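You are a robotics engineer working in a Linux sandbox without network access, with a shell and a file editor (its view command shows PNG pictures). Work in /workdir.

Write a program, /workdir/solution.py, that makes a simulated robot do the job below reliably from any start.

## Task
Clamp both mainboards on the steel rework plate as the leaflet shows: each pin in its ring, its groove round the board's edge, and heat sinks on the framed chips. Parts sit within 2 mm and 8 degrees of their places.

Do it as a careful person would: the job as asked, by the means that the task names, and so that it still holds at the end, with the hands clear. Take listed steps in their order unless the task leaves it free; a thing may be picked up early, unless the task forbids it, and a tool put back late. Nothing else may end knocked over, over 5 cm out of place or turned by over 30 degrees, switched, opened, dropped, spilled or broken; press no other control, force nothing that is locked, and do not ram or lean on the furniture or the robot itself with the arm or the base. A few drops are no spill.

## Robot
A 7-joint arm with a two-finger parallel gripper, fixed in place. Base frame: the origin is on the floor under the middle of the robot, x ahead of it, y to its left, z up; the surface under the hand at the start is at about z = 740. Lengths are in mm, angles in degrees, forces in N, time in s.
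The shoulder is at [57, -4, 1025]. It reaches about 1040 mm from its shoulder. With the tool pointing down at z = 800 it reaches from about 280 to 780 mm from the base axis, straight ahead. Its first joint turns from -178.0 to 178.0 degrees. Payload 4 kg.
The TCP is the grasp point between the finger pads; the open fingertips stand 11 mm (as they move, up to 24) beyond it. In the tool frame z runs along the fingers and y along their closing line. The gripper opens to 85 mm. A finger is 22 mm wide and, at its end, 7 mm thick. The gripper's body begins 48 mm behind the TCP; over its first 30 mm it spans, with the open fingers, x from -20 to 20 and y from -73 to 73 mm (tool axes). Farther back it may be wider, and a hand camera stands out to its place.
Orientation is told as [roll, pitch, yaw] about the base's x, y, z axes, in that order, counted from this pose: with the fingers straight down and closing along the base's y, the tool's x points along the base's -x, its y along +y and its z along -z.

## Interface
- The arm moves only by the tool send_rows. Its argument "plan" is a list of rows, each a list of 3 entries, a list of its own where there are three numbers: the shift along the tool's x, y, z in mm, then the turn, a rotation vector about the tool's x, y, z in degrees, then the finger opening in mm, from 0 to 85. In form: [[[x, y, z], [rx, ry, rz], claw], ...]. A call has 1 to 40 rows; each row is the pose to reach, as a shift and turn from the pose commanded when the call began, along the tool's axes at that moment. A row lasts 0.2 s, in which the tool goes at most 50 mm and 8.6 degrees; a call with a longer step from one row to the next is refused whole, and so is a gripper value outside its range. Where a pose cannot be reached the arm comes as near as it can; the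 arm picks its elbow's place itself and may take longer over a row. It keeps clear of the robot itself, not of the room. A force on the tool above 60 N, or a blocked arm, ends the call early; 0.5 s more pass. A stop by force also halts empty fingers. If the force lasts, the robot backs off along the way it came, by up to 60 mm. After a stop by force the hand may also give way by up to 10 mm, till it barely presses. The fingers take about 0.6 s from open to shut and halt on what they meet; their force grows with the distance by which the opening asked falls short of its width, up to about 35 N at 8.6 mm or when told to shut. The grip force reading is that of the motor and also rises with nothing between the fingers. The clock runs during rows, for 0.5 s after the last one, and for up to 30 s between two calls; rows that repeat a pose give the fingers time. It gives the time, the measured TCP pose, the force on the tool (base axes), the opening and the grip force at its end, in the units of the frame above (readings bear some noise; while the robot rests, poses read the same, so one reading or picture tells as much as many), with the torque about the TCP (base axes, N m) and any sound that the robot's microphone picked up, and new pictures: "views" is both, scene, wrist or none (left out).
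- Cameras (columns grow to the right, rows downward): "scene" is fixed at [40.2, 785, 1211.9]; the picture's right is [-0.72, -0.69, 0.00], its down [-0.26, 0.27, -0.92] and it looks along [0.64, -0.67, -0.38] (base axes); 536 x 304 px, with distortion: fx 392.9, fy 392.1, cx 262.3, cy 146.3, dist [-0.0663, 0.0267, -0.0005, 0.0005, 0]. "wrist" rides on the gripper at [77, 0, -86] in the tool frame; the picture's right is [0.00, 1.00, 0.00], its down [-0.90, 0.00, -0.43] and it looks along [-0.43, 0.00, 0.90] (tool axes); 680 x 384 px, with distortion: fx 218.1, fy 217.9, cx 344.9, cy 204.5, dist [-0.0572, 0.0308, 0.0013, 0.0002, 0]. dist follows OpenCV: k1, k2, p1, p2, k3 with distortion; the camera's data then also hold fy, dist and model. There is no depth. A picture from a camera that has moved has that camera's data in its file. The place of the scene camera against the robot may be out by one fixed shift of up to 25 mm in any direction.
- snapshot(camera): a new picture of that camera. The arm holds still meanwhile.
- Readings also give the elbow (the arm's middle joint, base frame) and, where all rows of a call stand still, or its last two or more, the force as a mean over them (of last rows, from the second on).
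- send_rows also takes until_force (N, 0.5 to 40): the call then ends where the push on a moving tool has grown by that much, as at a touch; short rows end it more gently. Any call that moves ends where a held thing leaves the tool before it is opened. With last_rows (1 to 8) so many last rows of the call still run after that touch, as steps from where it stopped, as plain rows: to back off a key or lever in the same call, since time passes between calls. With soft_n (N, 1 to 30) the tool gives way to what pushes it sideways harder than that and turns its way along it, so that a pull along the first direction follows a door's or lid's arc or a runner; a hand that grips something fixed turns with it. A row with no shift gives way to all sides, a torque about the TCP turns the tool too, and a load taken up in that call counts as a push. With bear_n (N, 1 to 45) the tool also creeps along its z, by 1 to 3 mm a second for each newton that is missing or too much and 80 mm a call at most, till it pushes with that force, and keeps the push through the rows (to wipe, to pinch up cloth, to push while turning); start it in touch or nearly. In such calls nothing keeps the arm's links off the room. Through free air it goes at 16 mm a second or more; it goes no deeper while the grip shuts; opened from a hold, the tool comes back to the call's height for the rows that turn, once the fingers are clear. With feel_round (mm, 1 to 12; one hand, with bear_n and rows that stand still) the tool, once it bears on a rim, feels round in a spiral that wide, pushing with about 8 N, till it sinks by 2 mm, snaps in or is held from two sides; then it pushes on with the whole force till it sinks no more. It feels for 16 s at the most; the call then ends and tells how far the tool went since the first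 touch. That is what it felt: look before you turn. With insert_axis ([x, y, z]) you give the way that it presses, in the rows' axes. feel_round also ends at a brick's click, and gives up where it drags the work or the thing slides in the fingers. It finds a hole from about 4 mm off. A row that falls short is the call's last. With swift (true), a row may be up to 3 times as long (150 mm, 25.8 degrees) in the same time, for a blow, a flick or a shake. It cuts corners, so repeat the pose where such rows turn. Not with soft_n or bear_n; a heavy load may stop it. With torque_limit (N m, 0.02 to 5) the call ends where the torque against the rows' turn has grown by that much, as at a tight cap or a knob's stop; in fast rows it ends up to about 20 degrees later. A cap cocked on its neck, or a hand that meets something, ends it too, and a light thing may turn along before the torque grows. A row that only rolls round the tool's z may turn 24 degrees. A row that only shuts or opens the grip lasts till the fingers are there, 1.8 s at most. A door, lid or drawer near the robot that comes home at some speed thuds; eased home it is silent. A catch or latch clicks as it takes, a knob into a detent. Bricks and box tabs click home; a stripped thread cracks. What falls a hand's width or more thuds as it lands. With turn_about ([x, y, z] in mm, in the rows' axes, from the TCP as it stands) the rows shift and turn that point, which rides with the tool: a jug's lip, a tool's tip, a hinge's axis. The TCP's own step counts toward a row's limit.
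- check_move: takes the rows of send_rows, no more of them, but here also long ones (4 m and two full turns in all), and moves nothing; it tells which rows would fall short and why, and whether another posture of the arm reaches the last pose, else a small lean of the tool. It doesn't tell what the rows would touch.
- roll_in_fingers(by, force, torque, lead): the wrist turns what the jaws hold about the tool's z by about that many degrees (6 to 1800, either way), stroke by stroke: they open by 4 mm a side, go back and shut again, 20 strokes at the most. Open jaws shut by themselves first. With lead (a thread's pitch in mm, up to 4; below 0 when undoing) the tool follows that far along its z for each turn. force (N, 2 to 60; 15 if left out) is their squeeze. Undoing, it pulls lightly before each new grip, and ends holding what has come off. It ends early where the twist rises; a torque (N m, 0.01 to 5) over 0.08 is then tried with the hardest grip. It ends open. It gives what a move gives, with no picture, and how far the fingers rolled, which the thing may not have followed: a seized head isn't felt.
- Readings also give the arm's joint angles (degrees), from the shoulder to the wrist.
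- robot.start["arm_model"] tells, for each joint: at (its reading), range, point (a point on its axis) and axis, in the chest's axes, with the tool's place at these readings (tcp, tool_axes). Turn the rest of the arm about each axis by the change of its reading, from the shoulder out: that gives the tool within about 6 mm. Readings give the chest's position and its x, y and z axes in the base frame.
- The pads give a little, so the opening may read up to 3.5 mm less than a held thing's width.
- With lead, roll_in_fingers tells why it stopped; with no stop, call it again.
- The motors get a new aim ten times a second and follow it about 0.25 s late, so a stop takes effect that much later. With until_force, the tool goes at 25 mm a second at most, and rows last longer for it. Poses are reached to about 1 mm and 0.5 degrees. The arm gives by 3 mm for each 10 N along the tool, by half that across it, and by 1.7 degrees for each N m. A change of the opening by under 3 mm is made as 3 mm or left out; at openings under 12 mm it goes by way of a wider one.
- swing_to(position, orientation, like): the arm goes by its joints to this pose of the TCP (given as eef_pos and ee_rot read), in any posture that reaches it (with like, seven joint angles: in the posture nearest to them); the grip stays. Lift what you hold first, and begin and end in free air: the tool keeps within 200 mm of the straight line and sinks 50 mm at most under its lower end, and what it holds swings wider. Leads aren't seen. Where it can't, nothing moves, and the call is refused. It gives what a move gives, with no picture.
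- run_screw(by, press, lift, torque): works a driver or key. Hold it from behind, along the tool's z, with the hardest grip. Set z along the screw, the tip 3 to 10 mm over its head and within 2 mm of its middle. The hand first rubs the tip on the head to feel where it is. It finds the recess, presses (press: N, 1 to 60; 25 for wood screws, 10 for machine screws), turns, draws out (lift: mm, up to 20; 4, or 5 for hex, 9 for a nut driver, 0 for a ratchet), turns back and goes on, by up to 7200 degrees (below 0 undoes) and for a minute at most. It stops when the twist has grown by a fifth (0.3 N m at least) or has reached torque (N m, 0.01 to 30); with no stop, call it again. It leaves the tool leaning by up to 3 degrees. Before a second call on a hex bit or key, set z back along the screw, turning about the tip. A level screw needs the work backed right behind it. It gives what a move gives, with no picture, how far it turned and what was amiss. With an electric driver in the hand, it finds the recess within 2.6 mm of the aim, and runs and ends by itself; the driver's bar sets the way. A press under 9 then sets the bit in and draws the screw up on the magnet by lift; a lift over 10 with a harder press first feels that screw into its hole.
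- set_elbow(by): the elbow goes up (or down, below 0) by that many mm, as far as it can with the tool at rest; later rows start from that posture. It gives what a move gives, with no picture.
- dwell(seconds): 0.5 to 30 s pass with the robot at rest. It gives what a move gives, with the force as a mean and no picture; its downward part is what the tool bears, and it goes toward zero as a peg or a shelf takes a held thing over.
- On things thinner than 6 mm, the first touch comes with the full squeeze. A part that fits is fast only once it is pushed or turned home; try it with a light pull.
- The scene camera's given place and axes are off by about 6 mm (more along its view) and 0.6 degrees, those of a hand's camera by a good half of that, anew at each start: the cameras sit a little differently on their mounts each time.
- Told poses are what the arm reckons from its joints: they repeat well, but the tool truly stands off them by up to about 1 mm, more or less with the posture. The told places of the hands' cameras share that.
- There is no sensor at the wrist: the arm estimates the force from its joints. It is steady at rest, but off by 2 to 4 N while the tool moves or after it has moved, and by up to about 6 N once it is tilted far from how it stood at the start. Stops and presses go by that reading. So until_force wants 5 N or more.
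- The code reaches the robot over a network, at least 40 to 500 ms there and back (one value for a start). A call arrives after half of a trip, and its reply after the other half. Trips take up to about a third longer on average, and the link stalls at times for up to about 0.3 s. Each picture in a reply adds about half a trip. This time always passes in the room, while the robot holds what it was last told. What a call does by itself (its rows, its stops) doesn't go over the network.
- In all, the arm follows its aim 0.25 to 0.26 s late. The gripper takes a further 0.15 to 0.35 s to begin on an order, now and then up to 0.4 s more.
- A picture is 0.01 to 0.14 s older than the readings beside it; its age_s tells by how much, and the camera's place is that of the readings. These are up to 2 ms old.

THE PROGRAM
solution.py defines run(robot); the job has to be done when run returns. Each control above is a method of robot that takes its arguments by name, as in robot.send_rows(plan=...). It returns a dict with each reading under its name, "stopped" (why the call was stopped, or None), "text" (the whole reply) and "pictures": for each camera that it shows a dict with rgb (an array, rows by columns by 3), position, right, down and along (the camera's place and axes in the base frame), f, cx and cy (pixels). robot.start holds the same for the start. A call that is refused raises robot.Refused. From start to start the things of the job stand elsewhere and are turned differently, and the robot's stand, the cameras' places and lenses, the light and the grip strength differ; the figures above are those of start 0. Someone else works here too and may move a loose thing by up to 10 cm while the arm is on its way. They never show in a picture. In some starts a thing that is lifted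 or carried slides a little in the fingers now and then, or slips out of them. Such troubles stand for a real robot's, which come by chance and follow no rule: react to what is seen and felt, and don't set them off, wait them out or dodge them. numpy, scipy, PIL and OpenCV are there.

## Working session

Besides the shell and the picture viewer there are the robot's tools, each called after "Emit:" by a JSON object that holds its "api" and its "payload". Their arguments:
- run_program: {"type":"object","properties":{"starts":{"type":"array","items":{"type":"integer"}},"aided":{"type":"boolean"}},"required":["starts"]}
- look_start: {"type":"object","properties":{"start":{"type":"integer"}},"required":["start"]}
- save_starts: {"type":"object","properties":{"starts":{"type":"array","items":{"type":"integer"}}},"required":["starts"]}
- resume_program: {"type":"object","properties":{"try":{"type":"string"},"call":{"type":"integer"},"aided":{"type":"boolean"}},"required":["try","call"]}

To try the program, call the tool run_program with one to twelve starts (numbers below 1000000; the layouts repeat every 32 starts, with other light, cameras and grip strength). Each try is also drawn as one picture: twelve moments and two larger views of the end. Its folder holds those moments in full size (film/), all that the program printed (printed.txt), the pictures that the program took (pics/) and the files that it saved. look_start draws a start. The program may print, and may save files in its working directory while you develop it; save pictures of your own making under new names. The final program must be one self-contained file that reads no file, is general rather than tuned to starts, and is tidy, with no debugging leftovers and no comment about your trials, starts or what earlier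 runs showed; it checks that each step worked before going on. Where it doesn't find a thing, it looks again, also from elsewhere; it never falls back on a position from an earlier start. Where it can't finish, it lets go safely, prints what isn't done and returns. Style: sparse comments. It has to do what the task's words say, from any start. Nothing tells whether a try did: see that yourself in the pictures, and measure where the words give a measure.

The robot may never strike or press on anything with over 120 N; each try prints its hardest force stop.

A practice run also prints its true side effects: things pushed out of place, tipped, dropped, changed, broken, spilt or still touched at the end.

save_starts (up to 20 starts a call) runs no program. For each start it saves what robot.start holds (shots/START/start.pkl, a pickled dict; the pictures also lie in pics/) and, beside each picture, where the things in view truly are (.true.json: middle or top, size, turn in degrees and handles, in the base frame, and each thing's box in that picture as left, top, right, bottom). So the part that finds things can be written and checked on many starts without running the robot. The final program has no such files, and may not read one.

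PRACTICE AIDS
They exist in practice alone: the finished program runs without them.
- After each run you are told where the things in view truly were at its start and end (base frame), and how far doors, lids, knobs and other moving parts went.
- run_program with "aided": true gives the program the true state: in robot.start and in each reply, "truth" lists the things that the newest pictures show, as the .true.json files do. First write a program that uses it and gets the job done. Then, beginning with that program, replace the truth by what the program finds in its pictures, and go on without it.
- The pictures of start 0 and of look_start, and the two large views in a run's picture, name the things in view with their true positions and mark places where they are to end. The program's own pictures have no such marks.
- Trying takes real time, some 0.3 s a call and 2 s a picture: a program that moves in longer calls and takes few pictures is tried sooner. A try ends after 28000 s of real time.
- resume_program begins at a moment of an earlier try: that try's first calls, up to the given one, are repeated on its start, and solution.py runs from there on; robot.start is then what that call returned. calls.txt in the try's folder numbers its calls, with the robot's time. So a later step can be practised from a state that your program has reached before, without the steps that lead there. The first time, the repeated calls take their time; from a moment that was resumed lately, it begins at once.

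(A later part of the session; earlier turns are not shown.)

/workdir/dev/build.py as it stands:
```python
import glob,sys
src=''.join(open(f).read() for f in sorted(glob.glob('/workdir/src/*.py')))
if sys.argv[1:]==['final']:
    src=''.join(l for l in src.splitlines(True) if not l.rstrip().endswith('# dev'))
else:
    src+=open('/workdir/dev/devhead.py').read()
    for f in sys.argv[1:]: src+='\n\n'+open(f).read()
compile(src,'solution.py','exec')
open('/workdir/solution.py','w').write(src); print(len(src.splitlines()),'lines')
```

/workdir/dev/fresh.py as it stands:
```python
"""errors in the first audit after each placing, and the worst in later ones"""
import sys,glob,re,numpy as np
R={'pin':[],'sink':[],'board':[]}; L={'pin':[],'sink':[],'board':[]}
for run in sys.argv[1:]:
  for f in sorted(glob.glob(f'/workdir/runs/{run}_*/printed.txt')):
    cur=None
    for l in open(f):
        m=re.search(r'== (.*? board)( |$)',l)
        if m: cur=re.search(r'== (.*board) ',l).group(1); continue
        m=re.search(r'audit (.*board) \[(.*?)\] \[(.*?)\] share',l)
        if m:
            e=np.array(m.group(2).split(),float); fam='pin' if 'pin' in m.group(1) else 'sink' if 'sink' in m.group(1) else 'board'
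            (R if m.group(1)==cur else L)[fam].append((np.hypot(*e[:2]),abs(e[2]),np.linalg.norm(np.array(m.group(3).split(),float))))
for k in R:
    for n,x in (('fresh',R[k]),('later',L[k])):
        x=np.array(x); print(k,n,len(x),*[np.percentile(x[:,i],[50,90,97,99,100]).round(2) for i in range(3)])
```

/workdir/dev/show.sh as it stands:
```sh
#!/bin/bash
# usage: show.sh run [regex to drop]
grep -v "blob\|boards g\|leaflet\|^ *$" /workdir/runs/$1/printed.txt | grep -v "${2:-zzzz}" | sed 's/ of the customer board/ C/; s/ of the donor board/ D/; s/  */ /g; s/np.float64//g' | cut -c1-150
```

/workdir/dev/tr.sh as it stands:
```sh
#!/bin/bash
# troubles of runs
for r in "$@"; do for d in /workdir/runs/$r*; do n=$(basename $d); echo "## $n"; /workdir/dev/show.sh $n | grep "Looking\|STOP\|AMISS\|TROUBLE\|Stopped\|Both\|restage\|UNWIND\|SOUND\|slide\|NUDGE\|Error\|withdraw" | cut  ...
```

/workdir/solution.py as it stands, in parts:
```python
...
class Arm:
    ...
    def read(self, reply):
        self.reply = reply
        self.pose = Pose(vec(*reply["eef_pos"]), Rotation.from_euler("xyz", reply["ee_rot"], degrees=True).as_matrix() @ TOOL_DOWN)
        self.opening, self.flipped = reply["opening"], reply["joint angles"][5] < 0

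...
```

```bash
cd /workdir; N=16 W=70 dev/tr.sh 065 | grep -v restage; python3 dev/fresh.py 065; grep -c restage runs/065*/printed.txt | cut -d: -f2 | tr '\n' ' '; python3 dev/stall.py 065 | head -14
```

```text
## 065_start175
Both boards are clamped and all heat sinks are in place.
## 065_start176
Both boards are clamped and all heat sinks are in place.
## 065_start177
Both boards are clamped and all heat sinks are in place.
## 065_start178
Looking again: the fingers did not close on the part as planned.
Both boards are clamped and all heat sinks are in place.
## 065_start179
[283 597] STOP stopped in row 6: the held thing left the tool; the com
Looking again: a part slipped out of the fingers.
Both boards are clamped and all heat sinks are in place.
## 065_start180
[396 770] AMISS red pin D
Both boards are clamped and all heat sinks are in place.
## 065_start181
Looking again: no part is in sight for the blue pin D.
Both boards are clamped and all heat sinks are in place.
## 065_start182
Both boards are clamped and all heat sinks are in place.
## 065_start183
Looking again: no blue pin is where one was seen.
Both boards are clamped and all heat sinks are in place.
## 065_start193
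Both boards are clamped and all heat sinks are in place.
## 065_start194
[315 740] STOP stopped in row 8: the held thing left the tool; the com
Looking again: a part slipped out of the fingers.
Both boards are clamped and all heat sinks are in place.
## 065_start221
[357 819] AMISS red pin D
Both boards are clamped and all heat sinks are in place.
pin fresh 162 [0.54 0.97 1.17 1.32 1.33] [0.08 0.22 0.33 0.54 0.69] [0. 0. 0. 0. 0.]
pin later 478 [0.62 1.13 1.38 1.6  3.24] [0.09 0.27 0.51 0.69 0.9 ] [0. 0. 0. 0. 0.]
sink fresh 61 [0.56 1.   1.19 1.3  1.44] [0.14 0.35 0.38 0.41 0.42] [0.75 1.34 1.99 2.06 2.12]
sink later 65 [0.43 0.74 0.87 1.01 1.24] [0.12 0.27 0.31 0.34 0.35] [0.59 1.36 1.66 2.   2.19]
board fresh 24 [0.39 0.51 0.55 0.56 0.56] [0.04 0.1  0.12 0.14 0.15] [0.26 0.44 0.5  0.5  0.5 ]
board later 184 [0.35 0.55 0.64 0.7  0.96] [0.08 0.23 0.3  0.36 0.48] [0.28 0.63 0.75 0.93 1.32]
2 0 1 0 2 4 1 1 2 5 2 3 it errx erry lagx lagy Fx Fy Fz platex platey board
0 110 [ 0.53 -0.01  0.07 -0.01  0.7   0.04 -0.09 -0.01  0.    0.02] [0.39 0.47 0.38 0.48 1.34 1.07 1.14 0.17 0.19 0.25]
1 38 [ 0.38 -0.05  0.12 -0.15  0.38  0.19  0.04 -0.01 -0.    0.02] [0.44 0.45 0.44 0.47 1.41 1.06 0.96 0.14 0.2  0.23]
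2 7 [ 0.46 -0.25  0.36 -0.26  0.55  0.27 -0.59 -0.01  0.06  0.16] [0.35 0.54 0.47 0.57 1.02 1.25 0.92 0.15 0.22 0.15]
3 3 [ 0.39 -0.01 -0.02 -0.18  1.07  0.26  0.47 -0.06 -0.13  0.09] [0.41 0.53 0.37 0.12 0.46 1.34 1.08 0.27 0.07 0.17]
[[ 1.   -0.05  0.82 -0.01 -0.21 -0.07  0.   -0.11  0.03 -0.03]
 [-0.05  1.    0.02  0.89 -0.08 -0.1   0.04 -0.01 -0.05 -0.05]]
('175', 159, 1) [ 1.12 -0.3   0.88 -0.65  0.99  0.03 -0.3   0.01 -0.03  0.05]
('176', 71, 1) [ 1.09 -0.28  0.85  0.34  0.4   0.5  -0.8   0.03  0.34 -0.06]
('178', 71, 1) [ 1.19  0.08  0.72  0.3   1.7   0.8  -1.1  -0.06 -0.02 -0.18]
('178', 219, 1) [ 1.21 -0.19  0.84  0.18 -0.7   0.6   0.7   0.28 -0.15  0.41]
('221', 93, 2) [ 1.18  0.15  1.02 -0.09 -0.3  -1.6  -2.   -0.03 -0.22  0.31]
```

```bash
cd /workdir && python3 dev/build.py final && wc solution.py && grep -n "note(\|# dev\|open(\|imwrite\|pickle\|truth" solution.py; python3 -c "import ast;ast.parse(open('solution.py').read())" && cp solution.py /tmp/final_066.py && rm -rf /tmp/src_066 && cp -r src /tmp/src_066; ls runs | tail -3
```

```text
1746 lines
 1746 10827 87602 solution.py
065_start193
065_start194
065_start221
```

Emit:
{"api": "run_program", "payload": {"starts": [224,225,226,227,228,229,230,231,232,233,234,235]}}

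```text
start 224: the program ran to its end; ended at 828 s after 371 calls; force stops 0; side effects: none; picture: runs/066_start224/film.png
truly, at the start (base frame, mm): customer mainboard middle [665.0, 385.0, 756.0], turned -90.0 degrees; donor mainboard middle [665.0, 480.0, 756.0], turned -90.0 degrees; steel rework plate middle [589.0, 157.0, 753.0], turned -2.0 degrees; red clamp pin middle [608.0, 14.0, 754.0], turned 77.0 degrees; red clamp pin middle [714.0, 284.0, 754.0], turned -162.0 degrees; blue clamp pin middle [388.0, 111.0, 748.0], turned 80.0 degrees; blue clamp pin middle [550.0, -100.0, 754.0], turned 57.0 degrees; yellow clamp pin middle [669.0, -106.0, 754.0], turned 39.0 degrees; red clamp pin middle [448.0, 216.0, 754.0], turned 66.0 degrees; red clamp pin middle [739.0, 186.0, 754.0], turned -166.0 degrees; blue clamp pin middle [687.0, 26.0, 754.0], turned -12.0 degrees; blue clamp pin middle [449.0, -46.0, 754.0], turned 128.0 degrees; large heat sink middle [574.0, 348.0, 751.0], turned 165.0 degrees; small heat sink middle [385.0, 252.0, 745.0], turned 176.0 degrees; large heat sink middle [672.0, 536.0, 751.0], turned 78.0 degrees; small heat sink middle [460.0, 288.0, 751.0], turned 142.0 degrees
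truly, at the end (base frame, mm): customer mainboard middle [534.0, 160.0, 758.0], turned -2.0 degrees; donor mainboard middle [646.0, 156.0, 758.0], turned -2.0 degrees; steel rework plate middle [591.0, 158.0, 753.0], turned -2.0 degrees; red clamp pin middle [537.0, 120.0, 760.0], turned 89.0 degrees; red clamp pin middle [640.0, 116.0, 760.0], turned -135.0 degrees; blue clamp pin middle [561.0, 143.0, 760.0], turned 63.0 degrees; blue clamp pin middle [619.0, 156.0, 760.0], turned 69.0 degrees; yellow clamp pin middle [562.0, 175.0, 760.0], turned 23.0 degrees; red clamp pin middle [530.0, 200.0, 760.0], turned 48.0 degrees; red clamp pin middle [654.0, 195.0, 760.0], turned -168.0 degrees; blue clamp pin middle [675.0, 160.0, 760.0], turned -15.0 degrees; blue clamp pin middle [507.0, 163.0, 760.0], turned 140.0 degrees; large heat sink middle [528.0, 175.0, 763.0], turned 178.0 degrees; small heat sink middle [655.0, 176.0, 763.0], turned 177.0 degrees; large heat sink middle [649.0, 140.0, 763.0], turned 178.0 degrees; small heat sink middle [541.0, 140.0, 763.0], turned -3.0 degrees
Both boards are clamped and all heat sinks are in place.

start 225: the program ran to its end; ended at 971 s after 417 calls; force stops 0; side effects: none; picture: runs/066_start225/film.png
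truly, at the start (base frame, mm): customer mainboard middle [712.0, 209.0, 756.0], turned -91.0 degrees; donor mainboard middle [713.0, 304.0, 756.0], turned -91.0 degrees; steel rework plate middle [631.0, 72.0, 753.0], turned -15.0 degrees; red clamp pin middle [798.0, 157.0, 747.0], turned -91.0 degrees; red clamp pin middle [689.0, -85.0, 754.0], turned 23.0 degrees; blue clamp pin middle [520.0, -269.0, 754.0], turned 45.0 degrees; blue clamp pin middle [647.0, -265.0, 754.0], turned -95.0 degrees; yellow clamp pin middle [760.0, -251.0, 754.0], turned 40.0 degrees; red clamp pin middle [466.0, -198.0, 747.0], turned 87.0 degrees; red clamp pin middle [711.0, -155.0, 754.0], turned -118.0 degrees; blue clamp pin middle [611.0, -115.0, 754.0], turned 69.0 degrees; blue clamp pin middle [572.0, -119.0, 754.0], turned 73.0 degrees; large heat sink middle [599.0, -72.0, 751.0], turned -45.0 degrees; small heat sink middle [561.0, 236.0, 751.0], turned -85.0 degrees; large heat sink middle [719.0, 368.0, 751.0], turned 150.0 degrees; small heat sink middle [496.0, 235.0, 751.0], turned 143.0 degrees
truly, at the end (base frame, mm): customer mainboard middle [578.0, 86.0, 758.0], turned -15.0 degrees; donor mainboard middle [687.0, 57.0, 758.0], turned -15.0 degrees; steel rework plate middle [633.0, 71.0, 753.0], turned -15.0 degrees; red clamp pin middle [582.0, 126.0, 760.0], turned 165.0 degrees; red clamp pin middle [572.0, 46.0, 760.0], turned 24.0 degrees; blue clamp pin middle [660.0, 63.0, 760.0], turned 75.0 degrees; yellow clamp pin middle [609.0, 94.0, 760.0], turned 25.0 degrees; red clamp pin middle [672.0, 19.0, 760.0], turned 115.0 degrees; red clamp pin middle [703.0, 93.0, 760.0], turned -87.0 degrees; blue clamp pin middle [601.0, 63.0, 760.0], turned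 53.0 degrees; blue clamp pin middle [552.0, 95.0, 760.0], turned 88.0 degrees; large heat sink middle [576.0, 102.0, 763.0], turned -15.0 degrees; small heat sink middle [581.0, 65.0, 763.0], turned 164.0 degrees; large heat sink middle [686.0, 41.0, 763.0], turned 165.0 degrees; small heat sink middle [700.0, 75.0, 763.0], turned 165.0 degrees; teal work board middle [635.0, 40.0, 747.0], turned -91.0 degrees
Both boards are clamped and all heat sinks are in place.

start 226: the program ran to its end; ended at 704 s after 351 calls; force stops 0; side effects: none; picture: runs/066_start226/film.png
truly, at the start (base frame, mm): customer mainboard middle [715.0, 285.0, 756.0], turned -90.0 degrees; donor mainboard middle [715.0, 380.0, 756.0], turned -90.0 degrees; steel rework plate middle [625.0, 115.0, 753.0], turned -90.0 degrees; red clamp pin middle [672.0, -96.0, 754.0], turned 38.0 degrees; red clamp pin middle [746.0, -46.0, 754.0], turned 97.0 degrees; blue clamp pin middle [396.0, -84.0, 748.0], turned 11.0 degrees; blue clamp pin middle [643.0, -141.0, 754.0], turned 77.0 degrees; yellow clamp pin middle [758.0, -202.0, 754.0], turned -62.0 degrees; red clamp pin middle [511.0, -162.0, 754.0], turned 160.0 degrees; red clamp pin middle [721.0, -8.0, 754.0], turned -80.0 degrees; blue clamp pin middle [763.0, 104.0, 754.0], turned 83.0 degrees; blue clamp pin middle [576.0, -128.0, 754.0], turned 39.0 degrees; large heat sink middle [606.0, -21.0, 751.0], turned 154.0 degrees; small heat sink middle [370.0, 364.0, 745.0], turned -156.0 degrees; large heat sink middle [647.0, 411.0, 751.0], turned -47.0 degrees; small heat sink middle [521.0, 245.0, 751.0], turned 1.0 degrees
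truly, at the end (base frame, mm): customer mainboard middle [621.0, 178.0, 758.0], turned -90.0 degrees; donor mainboard middle [621.0, 66.0, 758.0], turned -90.0 degrees; steel rework plate middle [621.0, 122.0, 753.0], turned -90.0 degrees; red clamp pin middle [661.0, 59.0, 760.0], turned 89.0 degrees; red clamp pin middle [581.0, 174.0, 760.0], turned 141.0 degrees; blue clamp pin middle [621.0, 93.0, 760.0], turned 101.0 degrees; blue clamp pin middle [628.0, 38.0, 760.0], turned -148.0 degrees; yellow clamp pin middle [637.0, 150.0, 760.0], turned -17.0 degrees; red clamp pin middle [582.0, 71.0, 760.0], turned -138.0 degrees; red clamp pin middle [661.0, 184.0, 760.0], turned -35.0 degrees; blue clamp pin middle [605.0, 149.0, 760.0], turned 84.0 degrees; blue clamp pin middle [623.0, 206.0, 760.0], turned 69.0 degrees; large heat sink middle [636.0, 184.0, 763.0], turned 90.0 degrees; small heat sink middle [642.0, 58.0, 763.0], turned -90.0 degrees; large heat sink middle [605.0, 62.0, 763.0], turned -90.0 degrees; small heat sink middle [601.0, 170.0, 763.0], turned -90.0 degrees
Both boards are clamped and all heat sinks are in place.

start 227: the program ran to its end; ended at 837 s after 354 calls; force stops 0; side effects: none; picture: runs/066_start227/film.png
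truly, at the start (base frame, mm): customer mainboard middle [715.0, 235.0, 756.0], turned -90.0 degrees; donor mainboard middle [715.0, 330.0, 756.0], turned -90.0 degrees; steel rework plate middle [625.0, 65.0, 753.0], turned -90.0 degrees; red clamp pin middle [722.0, 98.0, 754.0], turned -27.0 degrees; red clamp pin middle [762.0, -22.0, 754.0], turned 153.0 degrees; blue clamp pin middle [585.0, -221.0, 754.0], turned 31.0 degrees; blue clamp pin middle [704.0, -270.0, 754.0], turned 150.0 degrees; yellow clamp pin middle [778.0, -239.0, 754.0], turned 31.0 degrees; red clamp pin middle [455.0, 123.0, 748.0], turned -22.0 degrees; red clamp pin middle [773.0, 92.0, 754.0], turned 135.0 degrees; blue clamp pin middle [748.0, 150.0, 754.0], turned 101.0 degrees; blue clamp pin middle [514.0, 7.0, 754.0], turned 178.0 degrees; large heat sink middle [718.0, 64.0, 751.0], turned 16.0 degrees; small heat sink middle [504.0, 76.0, 751.0], turned -11.0 degrees; large heat sink middle [804.0, 331.0, 745.0], turned 114.0 degrees; small heat sink middle [500.0, 285.0, 751.0], turned 28.0 degrees
truly, at the end (base frame, mm): customer mainboard middle [626.0, 122.0, 758.0], turned -90.0 degrees; donor mainboard middle [627.0, 10.0, 758.0], turned -90.0 degrees; steel rework plate middle [626.0, 66.0, 753.0], turned -90.0 degrees; red clamp pin middle [666.0, 128.0, 760.0], turned -26.0 degrees; red clamp pin middle [667.0, 4.0, 760.0], turned 154.0 degrees; blue clamp pin middle [633.0, -18.0, 760.0], turned -179.0 degrees; blue clamp pin middle [626.0, 37.0, 760.0], turned -118.0 degrees; yellow clamp pin middle [642.0, 94.0, 760.0], turned 0.0 degrees; red clamp pin middle [586.0, 117.0, 760.0], turned -6.0 degrees; red clamp pin middle [586.0, 14.0, 760.0], turned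 120.0 degrees; blue clamp pin middle [627.0, 149.0, 760.0], turned 101.0 degrees; blue clamp pin middle [610.0, 94.0, 760.0], turned 178.0 degrees; large heat sink middle [641.0, 128.0, 763.0], turned -90.0 degrees; small heat sink middle [606.0, 114.0, 763.0], turned -90.0 degrees; large heat sink middle [611.0, 6.0, 763.0], turned 90.0 degrees; small heat sink middle [648.0, 2.0, 763.0], turned 90.0 degrees
Looking again: a part slipped out of the fingers.
Both boards are clamped and all heat sinks are in place.

start 228: the program ran to its end; ended at 794 s after 384 calls; force stops 0; side effects: none; picture: runs/066_start228/film.png
truly, at the start (base frame, mm): customer mainboard middle [654.0, 225.0, 756.0], turned -89.0 degrees; donor mainboard middle [653.0, 320.0, 756.0], turned -89.0 degrees; steel rework plate middle [566.0, 54.0, 753.0], turned -89.0 degrees; red clamp pin middle [748.0, -24.0, 747.0], turned -86.0 degrees; red clamp pin middle [696.0, -145.0, 754.0], turned -100.0 degrees; blue clamp pin middle [475.0, 67.0, 754.0], turned 71.0 degrees; blue clamp pin middle [550.0, -197.0, 754.0], turned 145.0 degrees; yellow clamp pin middle [679.0, -270.0, 754.0], turned -40.0 degrees; red clamp pin middle [455.0, 5.0, 754.0], turned -31.0 degrees; red clamp pin middle [675.0, 1.0, 754.0], turned 125.0 degrees; blue clamp pin middle [711.0, 150.0, 754.0], turned -169.0 degrees; blue clamp pin middle [442.0, -174.0, 754.0], turned 136.0 degrees; large heat sink middle [685.0, 114.0, 751.0], turned -58.0 degrees; small heat sink middle [415.0, 324.0, 745.0], turned -9.0 degrees; large heat sink middle [558.0, 373.0, 751.0], turned -171.0 degrees; small heat sink middle [454.0, 300.0, 751.0], turned 48.0 degrees
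truly, at the end (base frame, mm): customer mainboard middle [567.0, 110.0, 758.0], turned -89.0 degrees; donor mainboard middle [568.0, -2.0, 758.0], turned -89.0 degrees; steel rework plate middle [567.0, 54.0, 753.0], turned -89.0 degrees; red clamp pin middle [609.0, -7.0, 760.0], turned -49.0 degrees; red clamp pin middle [529.0, 2.0, 760.0], turned -85.0 degrees; blue clamp pin middle [551.0, 82.0, 760.0], turned 57.0 degrees; blue clamp pin middle [575.0, -30.0, 760.0], turned -64.0 degrees; yellow clamp pin middle [584.0, 82.0, 760.0], turned -9.0 degrees; red clamp pin middle [526.0, 105.0, 760.0], turned 1.0 degrees; red clamp pin middle [606.0, 117.0, 760.0], turned 157.0 degrees; blue clamp pin middle [567.0, 138.0, 760.0], turned -167.0 degrees; blue clamp pin middle [568.0, 25.0, 760.0], turned -133.0 degrees; large heat sink middle [581.0, 116.0, 763.0], turned -89.0 degrees; small heat sink middle [590.0, -9.0, 763.0], turned 92.0 degrees; large heat sink middle [553.0, -6.0, 763.0], turned -89.0 degrees; small heat sink middle [547.0, 102.0, 763.0], turned -90.0 degrees
Both boards are clamped and all heat sinks are in place.

start 229: the program ran to its end; ended at 865 s after 435 calls; force stops 0; side effects: none; picture: runs/066_start229/film.png
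truly, at the start (base frame, mm): customer mainboard middle [765.0, 185.0, 756.0], turned -90.0 degrees; donor mainboard middle [765.0, 280.0, 756.0], turned -90.0 degrees; steel rework plate middle [675.0, 15.0, 753.0], turned -90.0 degrees; red clamp pin middle [645.0, -185.0, 754.0], turned 38.0 degrees; red clamp pin middle [797.0, -65.0, 754.0], turned -107.0 degrees; blue clamp pin middle [599.0, 193.0, 754.0], turned -170.0 degrees; blue clamp pin middle [696.0, -289.0, 754.0], turned -65.0 degrees; yellow clamp pin middle [711.0, -239.0, 754.0], turned -178.0 degrees; red clamp pin middle [543.0, -204.0, 754.0], turned 116.0 degrees; red clamp pin middle [763.0, -149.0, 754.0], turned 176.0 degrees; blue clamp pin middle [778.0, -97.0, 754.0], turned 40.0 degrees; blue clamp pin middle [576.0, -230.0, 754.0], turned -13.0 degrees; large heat sink middle [698.0, 173.0, 751.0], turned 178.0 degrees; small heat sink middle [528.0, 75.0, 745.0], turned -82.0 degrees; large heat sink middle [661.0, 348.0, 751.0], turned 15.0 degrees; small heat sink middle [584.0, 85.0, 751.0], turned 1.0 degrees
truly, at the end (base frame, mm): customer mainboard middle [668.0, 75.0, 758.0], turned -88.0 degrees; donor mainboard middle [671.0, -37.0, 758.0], turned -88.0 degrees; steel rework plate middle [669.0, 18.0, 753.0], turned -88.0 degrees; red clamp pin middle [711.0, -43.0, 760.0], turned 55.0 degrees; red clamp pin middle [707.0, 81.0, 760.0], turned -89.0 degrees; blue clamp pin middle [652.0, 46.0, 760.0], turned 102.0 degrees; blue clamp pin middle [670.0, -9.0, 760.0], turned 1.0 degrees; yellow clamp pin middle [684.0, 47.0, 760.0], turned -159.0 degrees; red clamp pin middle [630.0, -34.0, 760.0], turned 148.0 degrees; red clamp pin middle [628.0, 69.0, 760.0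], turned -134.0 degrees; blue clamp pin middle [669.0, 102.0, 760.0], turned 25.0 degrees; blue clamp pin middle [678.0, -65.0, 760.0], turned 137.0 degrees; large heat sink middle [683.0, 81.0, 763.0], turned 91.0 degrees; small heat sink middle [692.0, -45.0, 763.0], turned 93.0 degrees; large heat sink middle [655.0, -41.0, 763.0], turned 92.0 degrees; small heat sink middle [648.0, 66.0, 763.0], turned -90.0 degrees
Looking again: a part slipped out of the fingers.
Looking again: a part slipped out of the fingers.
Both boards are clamped and all heat sinks are in place.

start 230: the program ran to its end; ended at 828 s after 408 calls; force stops 0; side effects: none; picture: runs/066_start230/film.png
truly, at the start (base frame, mm): customer mainboard middle [665.0, 285.0, 756.0], turned -90.0 degrees; donor mainboard middle [665.0, 380.0, 756.0], turned -90.0 degrees; steel rework plate middle [575.0, 115.0, 753.0], turned -90.0 degrees; red clamp pin middle [671.0, 151.0, 754.0], turned -157.0 degrees; red clamp pin middle [718.0, 153.0, 754.0], turned 13.0 degrees; blue clamp pin middle [427.0, -51.0, 748.0], turned 36.0 degrees; blue clamp pin middle [665.0, -219.0, 754.0], turned 41.0 degrees; yellow clamp pin middle [603.0, -173.0, 754.0], turned -135.0 degrees; red clamp pin middle [452.0, -238.0, 747.0], turned 2.0 degrees; red clamp pin middle [757.0, -47.0, 747.0], turned 89.0 degrees; blue clamp pin middle [694.0, -102.0, 754.0], turned 179.0 degrees; blue clamp pin middle [458.0, 139.0, 754.0], turned 158.0 degrees; large heat sink middle [605.0, 338.0, 751.0], turned -86.0 degrees; small heat sink middle [479.0, 404.0, 751.0], turned 1.0 degrees; large heat sink middle [674.0, 448.0, 751.0], turned 34.0 degrees; small heat sink middle [521.0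, 270.0, 751.0], turned 39.0 degrees
truly, at the end (base frame, mm): customer mainboard middle [576.0, 173.0, 758.0], turned -90.0 degrees; donor mainboard middle [576.0, 61.0, 758.0], turned -90.0 degrees; steel rework plate middle [576.0, 117.0, 753.0], turned -90.0 degrees; red clamp pin middle [616.0, 179.0, 760.0], turned -127.0 degrees; red clamp pin middle [536.0, 169.0, 760.0], turned 44.0 degrees; blue clamp pin middle [578.0, 201.0, 760.0], turned 50.0 degrees; blue clamp pin middle [576.0, 88.0, 760.0], turned 131.0 degrees; yellow clamp pin middle [592.0, 146.0, 760.0], turned -105.0 degrees; red clamp pin middle [536.0, 66.0, 760.0], turned 162.0 degrees; red clamp pin middle [615.0, 55.0, 760.0], turned 82.0 degrees; blue clamp pin middle [582.0, 33.0, 760.0], turned -45.0 degrees; blue clamp pin middle [559.0, 145.0, 760.0], turned 143.0 degrees; large heat sink middle [591.0, 179.0, 763.0], turned -90.0 degrees; small heat sink middle [597.0, 53.0, 763.0], turned 90.0 degrees; large heat sink middle [560.0, 57.0, 763.0], turned 90.0 degrees; small heat sink middle [556.0, 166.0, 763.0], turned -91.0 degrees
Looking again: no copper sink is where one was seen.
Both boards are clamped and all heat sinks are in place.

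start 231: the program ran to its end; ended at 707 s after 342 calls; force stops 0; side effects: none; picture: runs/066_start231/film.png
truly, at the start (base frame, mm): customer mainboard middle [665.0, 285.0, 756.0], turned -90.0 degrees; donor mainboard middle [665.0, 380.0, 756.0], turned -90.0 degrees; steel rework plate middle [556.0, 112.0, 753.0], turned -76.0 degrees; red clamp pin middle [731.0, -24.0, 754.0], turned 92.0 degrees; red clamp pin middle [698.0, 205.0, 754.0], turned 47.0 degrees; blue clamp pin middle [494.0, -119.0, 754.0], turned 81.0 degrees; blue clamp pin middle [585.0, -130.0, 754.0], turned -131.0 degrees; yellow clamp pin middle [716.0, -200.0, 754.0], turned 84.0 degrees; red clamp pin middle [441.0, -44.0, 754.0], turned 54.0 degrees; red clamp pin middle [682.0, 29.0, 754.0], turned -42.0 degrees; blue clamp pin middle [716.0, 172.0, 754.0], turned -63.0 degrees; blue clamp pin middle [492.0, -223.0, 754.0], turned -112.0 degrees; large heat sink middle [723.0, 99.0, 751.0], turned -84.0 degrees; small heat sink middle [362.0, 241.0, 745.0], turned -31.0 degrees; large heat sink middle [671.0, 445.0, 751.0], turned 104.0 degrees; small heat sink middle [493.0, 396.0, 751.0], turned -85.0 degrees
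truly, at the end (base frame, mm): customer mainboard middle [542.0, 167.0, 758.0], turned -76.0 degrees; donor mainboard middle [570.0, 58.0, 758.0], turned -76.0 degrees; steel rework plate middle [556.0, 112.0, 753.0], turned -75.0 degrees; red clamp pin middle [530.0, 53.0, 760.0], turned 51.0 degrees; red clamp pin middle [579.0, 182.0, 760.0], turned 47.0 degrees; blue clamp pin middle [537.0, 194.0, 760.0], turned 110.0 degrees; blue clamp pin middle [583.0, 32.0, 760.0], turned 18.0 degrees; yellow clamp pin middle [565.0, 143.0, 760.0], turned 112.0 degrees; red clamp pin middle [504.0, 153.0, 760.0], turned 103.0 degrees; red clamp pin middle [610.0, 62.0, 760.0], turned -27.0 degrees; blue clamp pin middle [534.0, 136.0, 760.0], turned -63.0 degrees; blue clamp pin middle [563.0, 84.0, 760.0], turned -7.0 degrees; large heat sink middle [555.0, 176.0, 763.0], turned -76.0 degrees; small heat sink middle [525.0, 154.0, 763.0], turned -77.0 degrees; large heat sink middle [556.0, 51.0, 763.0], turned 104.0 degrees; small heat sink middle [592.0, 56.0, 763.0], turned -75.0 degrees
Both boards are clamped and all heat sinks are in place.

start 232: the program ran to its end; ended at 710 s after 324 calls; force stops 0; side effects: none; picture: runs/066_start232/film.png
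truly, at the start (base frame, mm): customer mainboard middle [668.0, 290.0, 756.0], turned -90.0 degrees; donor mainboard middle [669.0, 385.0, 756.0], turned -90.0 degrees; steel rework plate middle [577.0, 120.0, 753.0], turned -90.0 degrees; red clamp pin middle [693.0, 92.0, 754.0], turned -29.0 degrees; red clamp pin middle [735.0, -44.0, 754.0], turned 116.0 degrees; blue clamp pin middle [524.0, -132.0, 754.0], turned -35.0 degrees; blue clamp pin middle [605.0, -152.0, 754.0], turned -176.0 degrees; yellow clamp pin middle [594.0, -215.0, 754.0], turned -25.0 degrees; red clamp pin middle [442.0, -132.0, 754.0], turned -147.0 degrees; red clamp pin middle [670.0, -77.0, 754.0], turned -60.0 degrees; blue clamp pin middle [592.0, -76.0, 754.0], turned -64.0 degrees; blue clamp pin middle [487.0, -74.0, 754.0], turned -34.0 degrees; large heat sink middle [681.0, 239.0, 751.0], turned 74.0 degrees; small heat sink middle [426.0, 239.0, 745.0], turned -121.0 degrees; large heat sink middle [563.0, 414.0, 751.0], turned -173.0 degrees; small heat sink middle [540.0, 355.0, 751.0], turned -94.0 degrees
truly, at the end (base frame, mm): customer mainboard middle [578.0, 178.0, 758.0], turned -90.0 degrees; donor mainboard middle [576.0, 66.0, 758.0], turned -90.0 degrees; steel rework plate middle [577.0, 121.0, 753.0], turned -90.0 degrees; red clamp pin middle [617.0, 183.0, 760.0], turned 1.0 degrees; red clamp pin middle [617.0, 59.0, 760.0], turned 161.0 degrees; blue clamp pin middle [583.0, 37.0, 760.0], turned 99.0 degrees; blue clamp pin middle [576.0, 93.0, 760.0], turned -87.0 degrees; yellow clamp pin middle [593.0, 149.0, 760.0], turned 4.0 degrees; red clamp pin middle [537.0, 70.0, 760.0], turned -88.0 degrees; red clamp pin middle [538.0, 174.0, 760.0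], turned -15.0 degrees; blue clamp pin middle [561.0, 149.0, 760.0], turned -48.0 degrees; blue clamp pin middle [579.0, 205.0, 760.0], turned -4.0 degrees; large heat sink middle [593.0, 183.0, 763.0], turned 90.0 degrees; small heat sink middle [558.0, 170.0, 763.0], turned -91.0 degrees; large heat sink middle [561.0, 61.0, 763.0], turned -90.0 degrees; small heat sink middle [598.0, 58.0, 763.0], turned -90.0 degrees
Both boards are clamped and all heat sinks are in place.

start 233: the program ran to its end; ended at 789 s after 352 calls; force stops 0; side effects: none; picture: runs/066_start233/film.png
truly, at the start (base frame, mm): customer mainboard middle [665.0, 135.0, 756.0], turned -90.0 degrees; donor mainboard middle [665.0, 230.0, 756.0], turned -90.0 degrees; steel rework plate middle [608.0, -6.0, 753.0], turned 172.0 degrees; red clamp pin middle [672.0, -138.0, 754.0], turned 83.0 degrees; red clamp pin middle [737.0, -245.0, 754.0], turned 153.0 degrees; blue clamp pin middle [461.0, -360.0, 754.0], turned 22.0 degrees; blue clamp pin middle [614.0, -315.0, 754.0], turned 44.0 degrees; yellow clamp pin middle [676.0, -262.0, 754.0], turned 60.0 degrees; red clamp pin middle [504.0, -385.0, 747.0], turned 179.0 degrees; red clamp pin middle [656.0, -226.0, 754.0], turned 44.0 degrees; blue clamp pin middle [719.0, -139.0, 754.0], turned 63.0 degrees; blue clamp pin middle [476.0, -302.0, 754.0], turned 28.0 degrees; large heat sink middle [739.0, 135.0, 751.0], turned 145.0 degrees; small heat sink middle [375.0, -61.0, 745.0], turned 135.0 degrees; large heat sink middle [600.0, 287.0, 751.0], turned 3.0 degrees; small heat sink middle [478.0, 286.0, 751.0], turned -19.0 degrees
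truly, at the end (base frame, mm): customer mainboard middle [667.0, -14.0, 758.0], turned 172.0 degrees; donor mainboard middle [555.0, 2.0, 758.0], turned 172.0 degrees; steel rework plate middle [611.0, -6.0, 753.0], turned 172.0 degrees; red clamp pin middle [667.0, -55.0, 760.0], turned 90.0 degrees; red clamp pin middle [544.0, -37.0, 760.0], turned -169.0 degrees; blue clamp pin middle [582.0, -1.0, 760.0], turned 14.0 degrees; blue clamp pin middle [693.0, -20.0, 760.0], turned 37.0 degrees; yellow clamp pin middle [636.0, -26.0, 760.0], turned 65.0 degrees; red clamp pin middle [566.0, 41.0, 760.0], turned 140.0 degrees; red clamp pin middle [668.0, 26.0, 760.0], turned 65.0 degrees; blue clamp pin middle [642.0, 6.0, 760.0], turned 25.0 degrees; blue clamp pin middle [528.0, 0.0, 760.0], turned 50.0 degrees; large heat sink middle [670.0, -30.0, 763.0], turned 172.0 degrees; small heat sink middle [662.0, 7.0, 763.0], turned 172.0 degrees; large heat sink middle [554.0, 18.0, 763.0], turned -8.0 degrees; small heat sink middle [544.0, -18.0, 763.0], turned -8.0 degrees
Both boards are clamped and all heat sinks are in place.

start 234: the program ran to its end; ended at 1153 s after 443 calls; force stops 0; side effects: none; picture: runs/066_start234/film.png
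truly, at the start (base frame, mm): customer mainboard middle [669.0, 214.0, 756.0], turned -90.0 degrees; donor mainboard middle [669.0, 309.0, 756.0], turned -90.0 degrees; steel rework plate middle [557.0, -23.0, 753.0], turned -4.0 degrees; red clamp pin middle [696.0, -162.0, 754.0], turned 62.0 degrees; red clamp pin middle [708.0, -100.0, 754.0], turned -73.0 degrees; blue clamp pin middle [522.0, -205.0, 754.0], turned 18.0 degrees; blue clamp pin middle [555.0, -283.0, 754.0], turned -171.0 degrees; yellow clamp pin middle [726.0, -230.0, 754.0], turned 177.0 degrees; red clamp pin middle [491.0, -188.0, 754.0], turned -173.0 degrees; red clamp pin middle [595.0, -126.0, 754.0], turned 26.0 degrees; blue clamp pin middle [712.0, 97.0, 754.0], turned -93.0 degrees; blue clamp pin middle [430.0, -168.0, 747.0], turned 89.0 degrees; large heat sink middle [726.0, 66.0, 751.0], turned 5.0 degrees; small heat sink middle [397.0, 201.0, 745.0], turned -106.0 degrees; large heat sink middle [758.0, 284.0, 748.0], turned -166.0 degrees; small heat sink middle [522.0, 359.0, 751.0], turned 69.0 degrees
truly, at the end (base frame, mm): customer mainboard middle [503.0, -20.0, 758.0], turned -3.0 degrees; donor mainboard middle [615.0, -27.0, 758.0], turned -4.0 degrees; steel rework plate middle [559.0, -24.0, 753.0], turned -4.0 degrees; red clamp pin middle [607.0, -66.0, 760.0], turned 69.0 degrees; red clamp pin middle [623.0, 12.0, 760.0], turned -72.0 degrees; blue clamp pin middle [530.0, -38.0, 760.0], turned 133.0 degrees; blue clamp pin middle [588.0, -25.0, 760.0], turned -156.0 degrees; yellow clamp pin middle [532.0, -6.0, 760.0], turned -163.0 degrees; red clamp pin middle [505.0, -60.0, 760.0], turned -146.0 degrees; red clamp pin middle [499.0, 20.0,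 760.0], turned 49.0 degrees; blue clamp pin middle [644.0, -22.0, 760.0], turned -170.0 degrees; blue clamp pin middle [476.0, -16.0, 760.0], turned -143.0 degrees; large heat sink middle [498.0, -5.0, 763.0], turned -3.0 degrees; small heat sink middle [510.0, -40.0, 763.0], turned 176.0 degrees; large heat sink middle [811.0, 253.0, 748.0], turned -163.0 degrees; small heat sink middle [522.0, 359.0, 751.0], turned 69.0 degrees
Looking again: no copper sink is where one was seen.
Looking again: no part is in sight for the large heat sink of the donor board.
Looking again: no copper sink is where one was seen.
Looking again: no copper sink is where one was seen.
Looking again: no part is in sight for the large heat sink of the donor board.
Looking again: no copper sink is where one was seen.
Looking again: no copper sink is where one was seen.
Looking again: no part is in sight for the large heat sink of the donor board.
Looking again: no copper sink is where one was seen.
Looking again: no part is in sight for the large heat sink of the donor board.
Looking again: no copper sink is where one was seen.
Looking again: no copper sink is where one was seen.
Looking again: no part is in sight for the large heat sink of the donor board.
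Looking again: no copper sink is where one was seen.
Stopped: too many tries. Not done: large heat sink of the donor board, small heat sink of the donor board.

start 235: the program ran to its end; ended at 621 s after 331 calls; force stops 0; side effects: none; picture: runs/066_start235/film.png
truly, at the start (base frame, mm): customer mainboard middle [644.0, 193.0, 756.0], turned -89.0 degrees; donor mainboard middle [642.0, 288.0, 756.0], turned -89.0 degrees; steel rework plate middle [556.0, 22.0, 753.0], turned -89.0 degrees; red clamp pin middle [669.0, -167.0, 754.0], turned 102.0 degrees; red clamp pin middle [662.0, -49.0, 754.0], turned -90.0 degrees; blue clamp pin middle [443.0, -139.0, 754.0], turned 27.0 degrees; blue clamp pin middle [676.0, -212.0, 754.0], turned -153.0 degrees; yellow clamp pin middle [654.0, -264.0, 754.0], turned -45.0 degrees; red clamp pin middle [446.0, 30.0, 754.0], turned -61.0 degrees; red clamp pin middle [699.0, -164.0, 754.0], turned 6.0 degrees; blue clamp pin middle [551.0, -140.0, 754.0], turned 101.0 degrees; blue clamp pin middle [459.0, -248.0, 754.0], turned -179.0 degrees; large heat sink middle [656.0, 79.0, 751.0], turned -64.0 degrees; small heat sink middle [483.0, 263.0, 751.0], turned 171.0 degrees; large heat sink middle [570.0, 316.0, 751.0], turned 37.0 degrees; small heat sink middle [452.0, 156.0, 751.0], turned 22.0 degrees
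truly, at the end (base frame, mm): customer mainboard middle [556.0, 77.0, 758.0], turned -90.0 degrees; donor mainboard middle [557.0, -34.0, 758.0], turned -89.0 degrees; steel rework plate middle [557.0, 21.0, 753.0], turned -89.0 degrees; red clamp pin middle [598.0, -40.0, 760.0], turned 118.0 degrees; red clamp pin middle [596.0, 84.0, 760.0], turned -44.0 degrees; blue clamp pin middle [558.0, 105.0, 760.0], turned 48.0 degrees; blue clamp pin middle [564.0, -62.0, 760.0], turned -2.0 degrees; yellow clamp pin middle [572.0, 50.0, 760.0], turned -27.0 degrees; red clamp pin middle [516.0, 73.0, 760.0], turned -61.0 degrees; red clamp pin middle [518.0, -30.0, 760.0], turned 37.0 degrees; blue clamp pin middle [540.0, 49.0, 760.0], turned 114.0 degrees; blue clamp pin middle [557.0, -7.0, 760.0], turned -88.0 degrees; large heat sink middle [571.0, 84.0, 763.0], turned -90.0 degrees; small heat sink middle [579.0, -42.0, 763.0], turned -88.0 degrees; large heat sink middle [542.0, -38.0, 763.0], turned 91.0 degrees; small heat sink middle [536.0, 69.0, 763.0], turned -90.0 degrees
Both boards are clamped and all heat sinks are in place.
```

View /workdir/runs/066_start234/film.png

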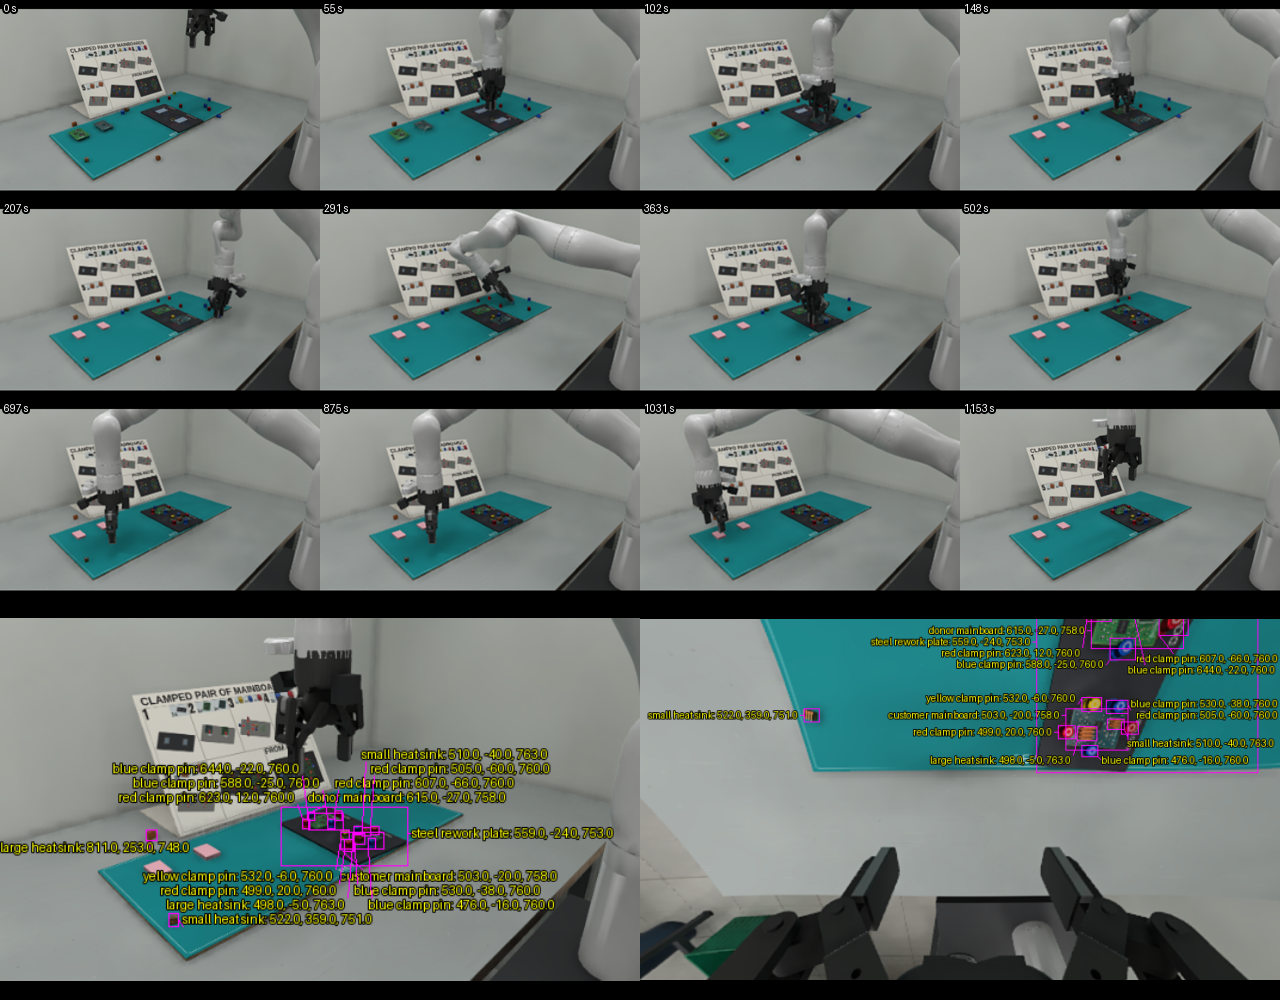

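```bash
cd /workdir && ls runs/066_start234/ && ls runs/066_start234/pics | wc -l && tail -120 runs/066_start234/calls.txt | cut -c1-110 | head -130; wc -l src/*
```

```text
calls.txt
film
film.png
pics
printed.txt
solution.py
526
324 674.9 s send_rows
325 677.6 s send_rows
326 679.8 s send_rows
327 697.2 s send_rows
328 699.1 s send_rows
329 700.8 s send_rows
330 704.3 s send_rows
331 706.5 s send_rows
332 709.4 s send_rows
333 711.5 s send_rows
334 728.1 s send_rows
335 731.1 s send_rows
336 734.0 s send_rows
337 736.1 s send_rows
338 739.8 s send_rows
339 742.0 s send_rows
340 744.7 s send_rows
341 746.8 s send_rows
342 762.7 s send_rows
343 765.1 s send_rows
344 768.8 s send_rows
345 770.9 s send_rows
346 775.4 s send_rows
347 778.3 s send_rows
348 780.4 s send_rows
349 783.3 s send_rows
350 785.4 s send_rows
351 802.6 s send_rows
352 804.6 s send_rows
353 806.3 s send_rows
354 809.8 s send_rows
355 812.1 s send_rows
356 815.0 s send_rows
357 817.3 s send_rows
358 833.9 s send_rows
359 836.8 s send_rows
360 839.8 s send_rows
361 841.9 s send_rows
362 845.8 s send_rows
363 848.0 s send_rows
364 850.7 s send_rows
365 852.8 s send_rows
366 855.7 s send_rows
367 857.8 s send_rows
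368 875.0 s send_rows
369 876.9 s send_rows
370 878.6 s send_rows
371 881.1 s send_rows
372 884.0 s send_rows
373 886.9 s send_rows
374 889.0 s send_rows
375 892.9 s send_rows
376 895.0 s send_rows
377 899.0 s send_rows
378 901.9 s send_rows
379 904.0 s send_rows
380 906.8 s send_rows
381 908.9 s send_rows
382 927.4 s send_rows
383 929.3 s send_rows
384 931.0 s send_rows
385 934.5 s send_rows
386 936.7 s send_rows
387 939.6 s send_rows
388 941.8 s send_rows
389 959.6 s send_rows
390 962.0 s send_rows
391 965.7 s send_rows
392 967.8 s send_rows
393 972.3 s send_rows
394 974.4 s send_rows
395 976.0 s send_rows
396 979.2 s send_rows
397 981.3 s send_rows
398 984.2 s send_rows
399 986.3 s send_rows
400 1003.3 s send_rows
401 1005.2 s send_rows
402 1006.9 s send_rows
403 1010.5 s send_rows
404 1012.6 s send_rows
405 1015.7 s send_rows
406 1017.9 s send_rows
407 1022.9 s send_rows
408 1025.8 s send_rows
409 1028.8 s send_rows
410 1031.0 s send_rows
411 1034.9 s send_rows
412 1037.0 s send_rows
413 1041.0 s send_rows
414 1043.9 s send_rows
415 1046.3 s send_rows
416 1049.0 s send_rows
417 1051.2 s send_rows
418 1071.0 s send_rows
419 1073.3 s send_rows
420 1077.0 s send_rows
421 1079.2 s send_rows
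422 1083.7 s send_rows
423 1085.8 s send_rows
424 1087.3 s send_rows
425 1090.5 s send_rows
426 1092.6 s send_rows
427 1095.5 s send_rows
428 1097.6 s send_rows
429 1102.4 s send_rows
430 1104.3 s send_rows
431 1106.0 s send_rows
432 1109.5 s send_rows
433 1112.0 s send_rows
434 1114.9 s send_rows
435 1117.2 s send_rows
436 1133.3 s send_rows
437 1135.7 s send_rows
438 1139.4 s send_rows
439 1141.5 s send_rows
440 1145.9 s send_rows
441 1148.1 s send_rows
442 1149.6 s send_rows
443 1152.6 s send_rows
  144 src/a_geom.py
  175 src/b_view.py
  305 src/b_w_things.py
  259 src/b_x_site.py
  117 src/c_arm.py
  248 src/d_plan.py
  532 src/e_job.py
 1780 total
```

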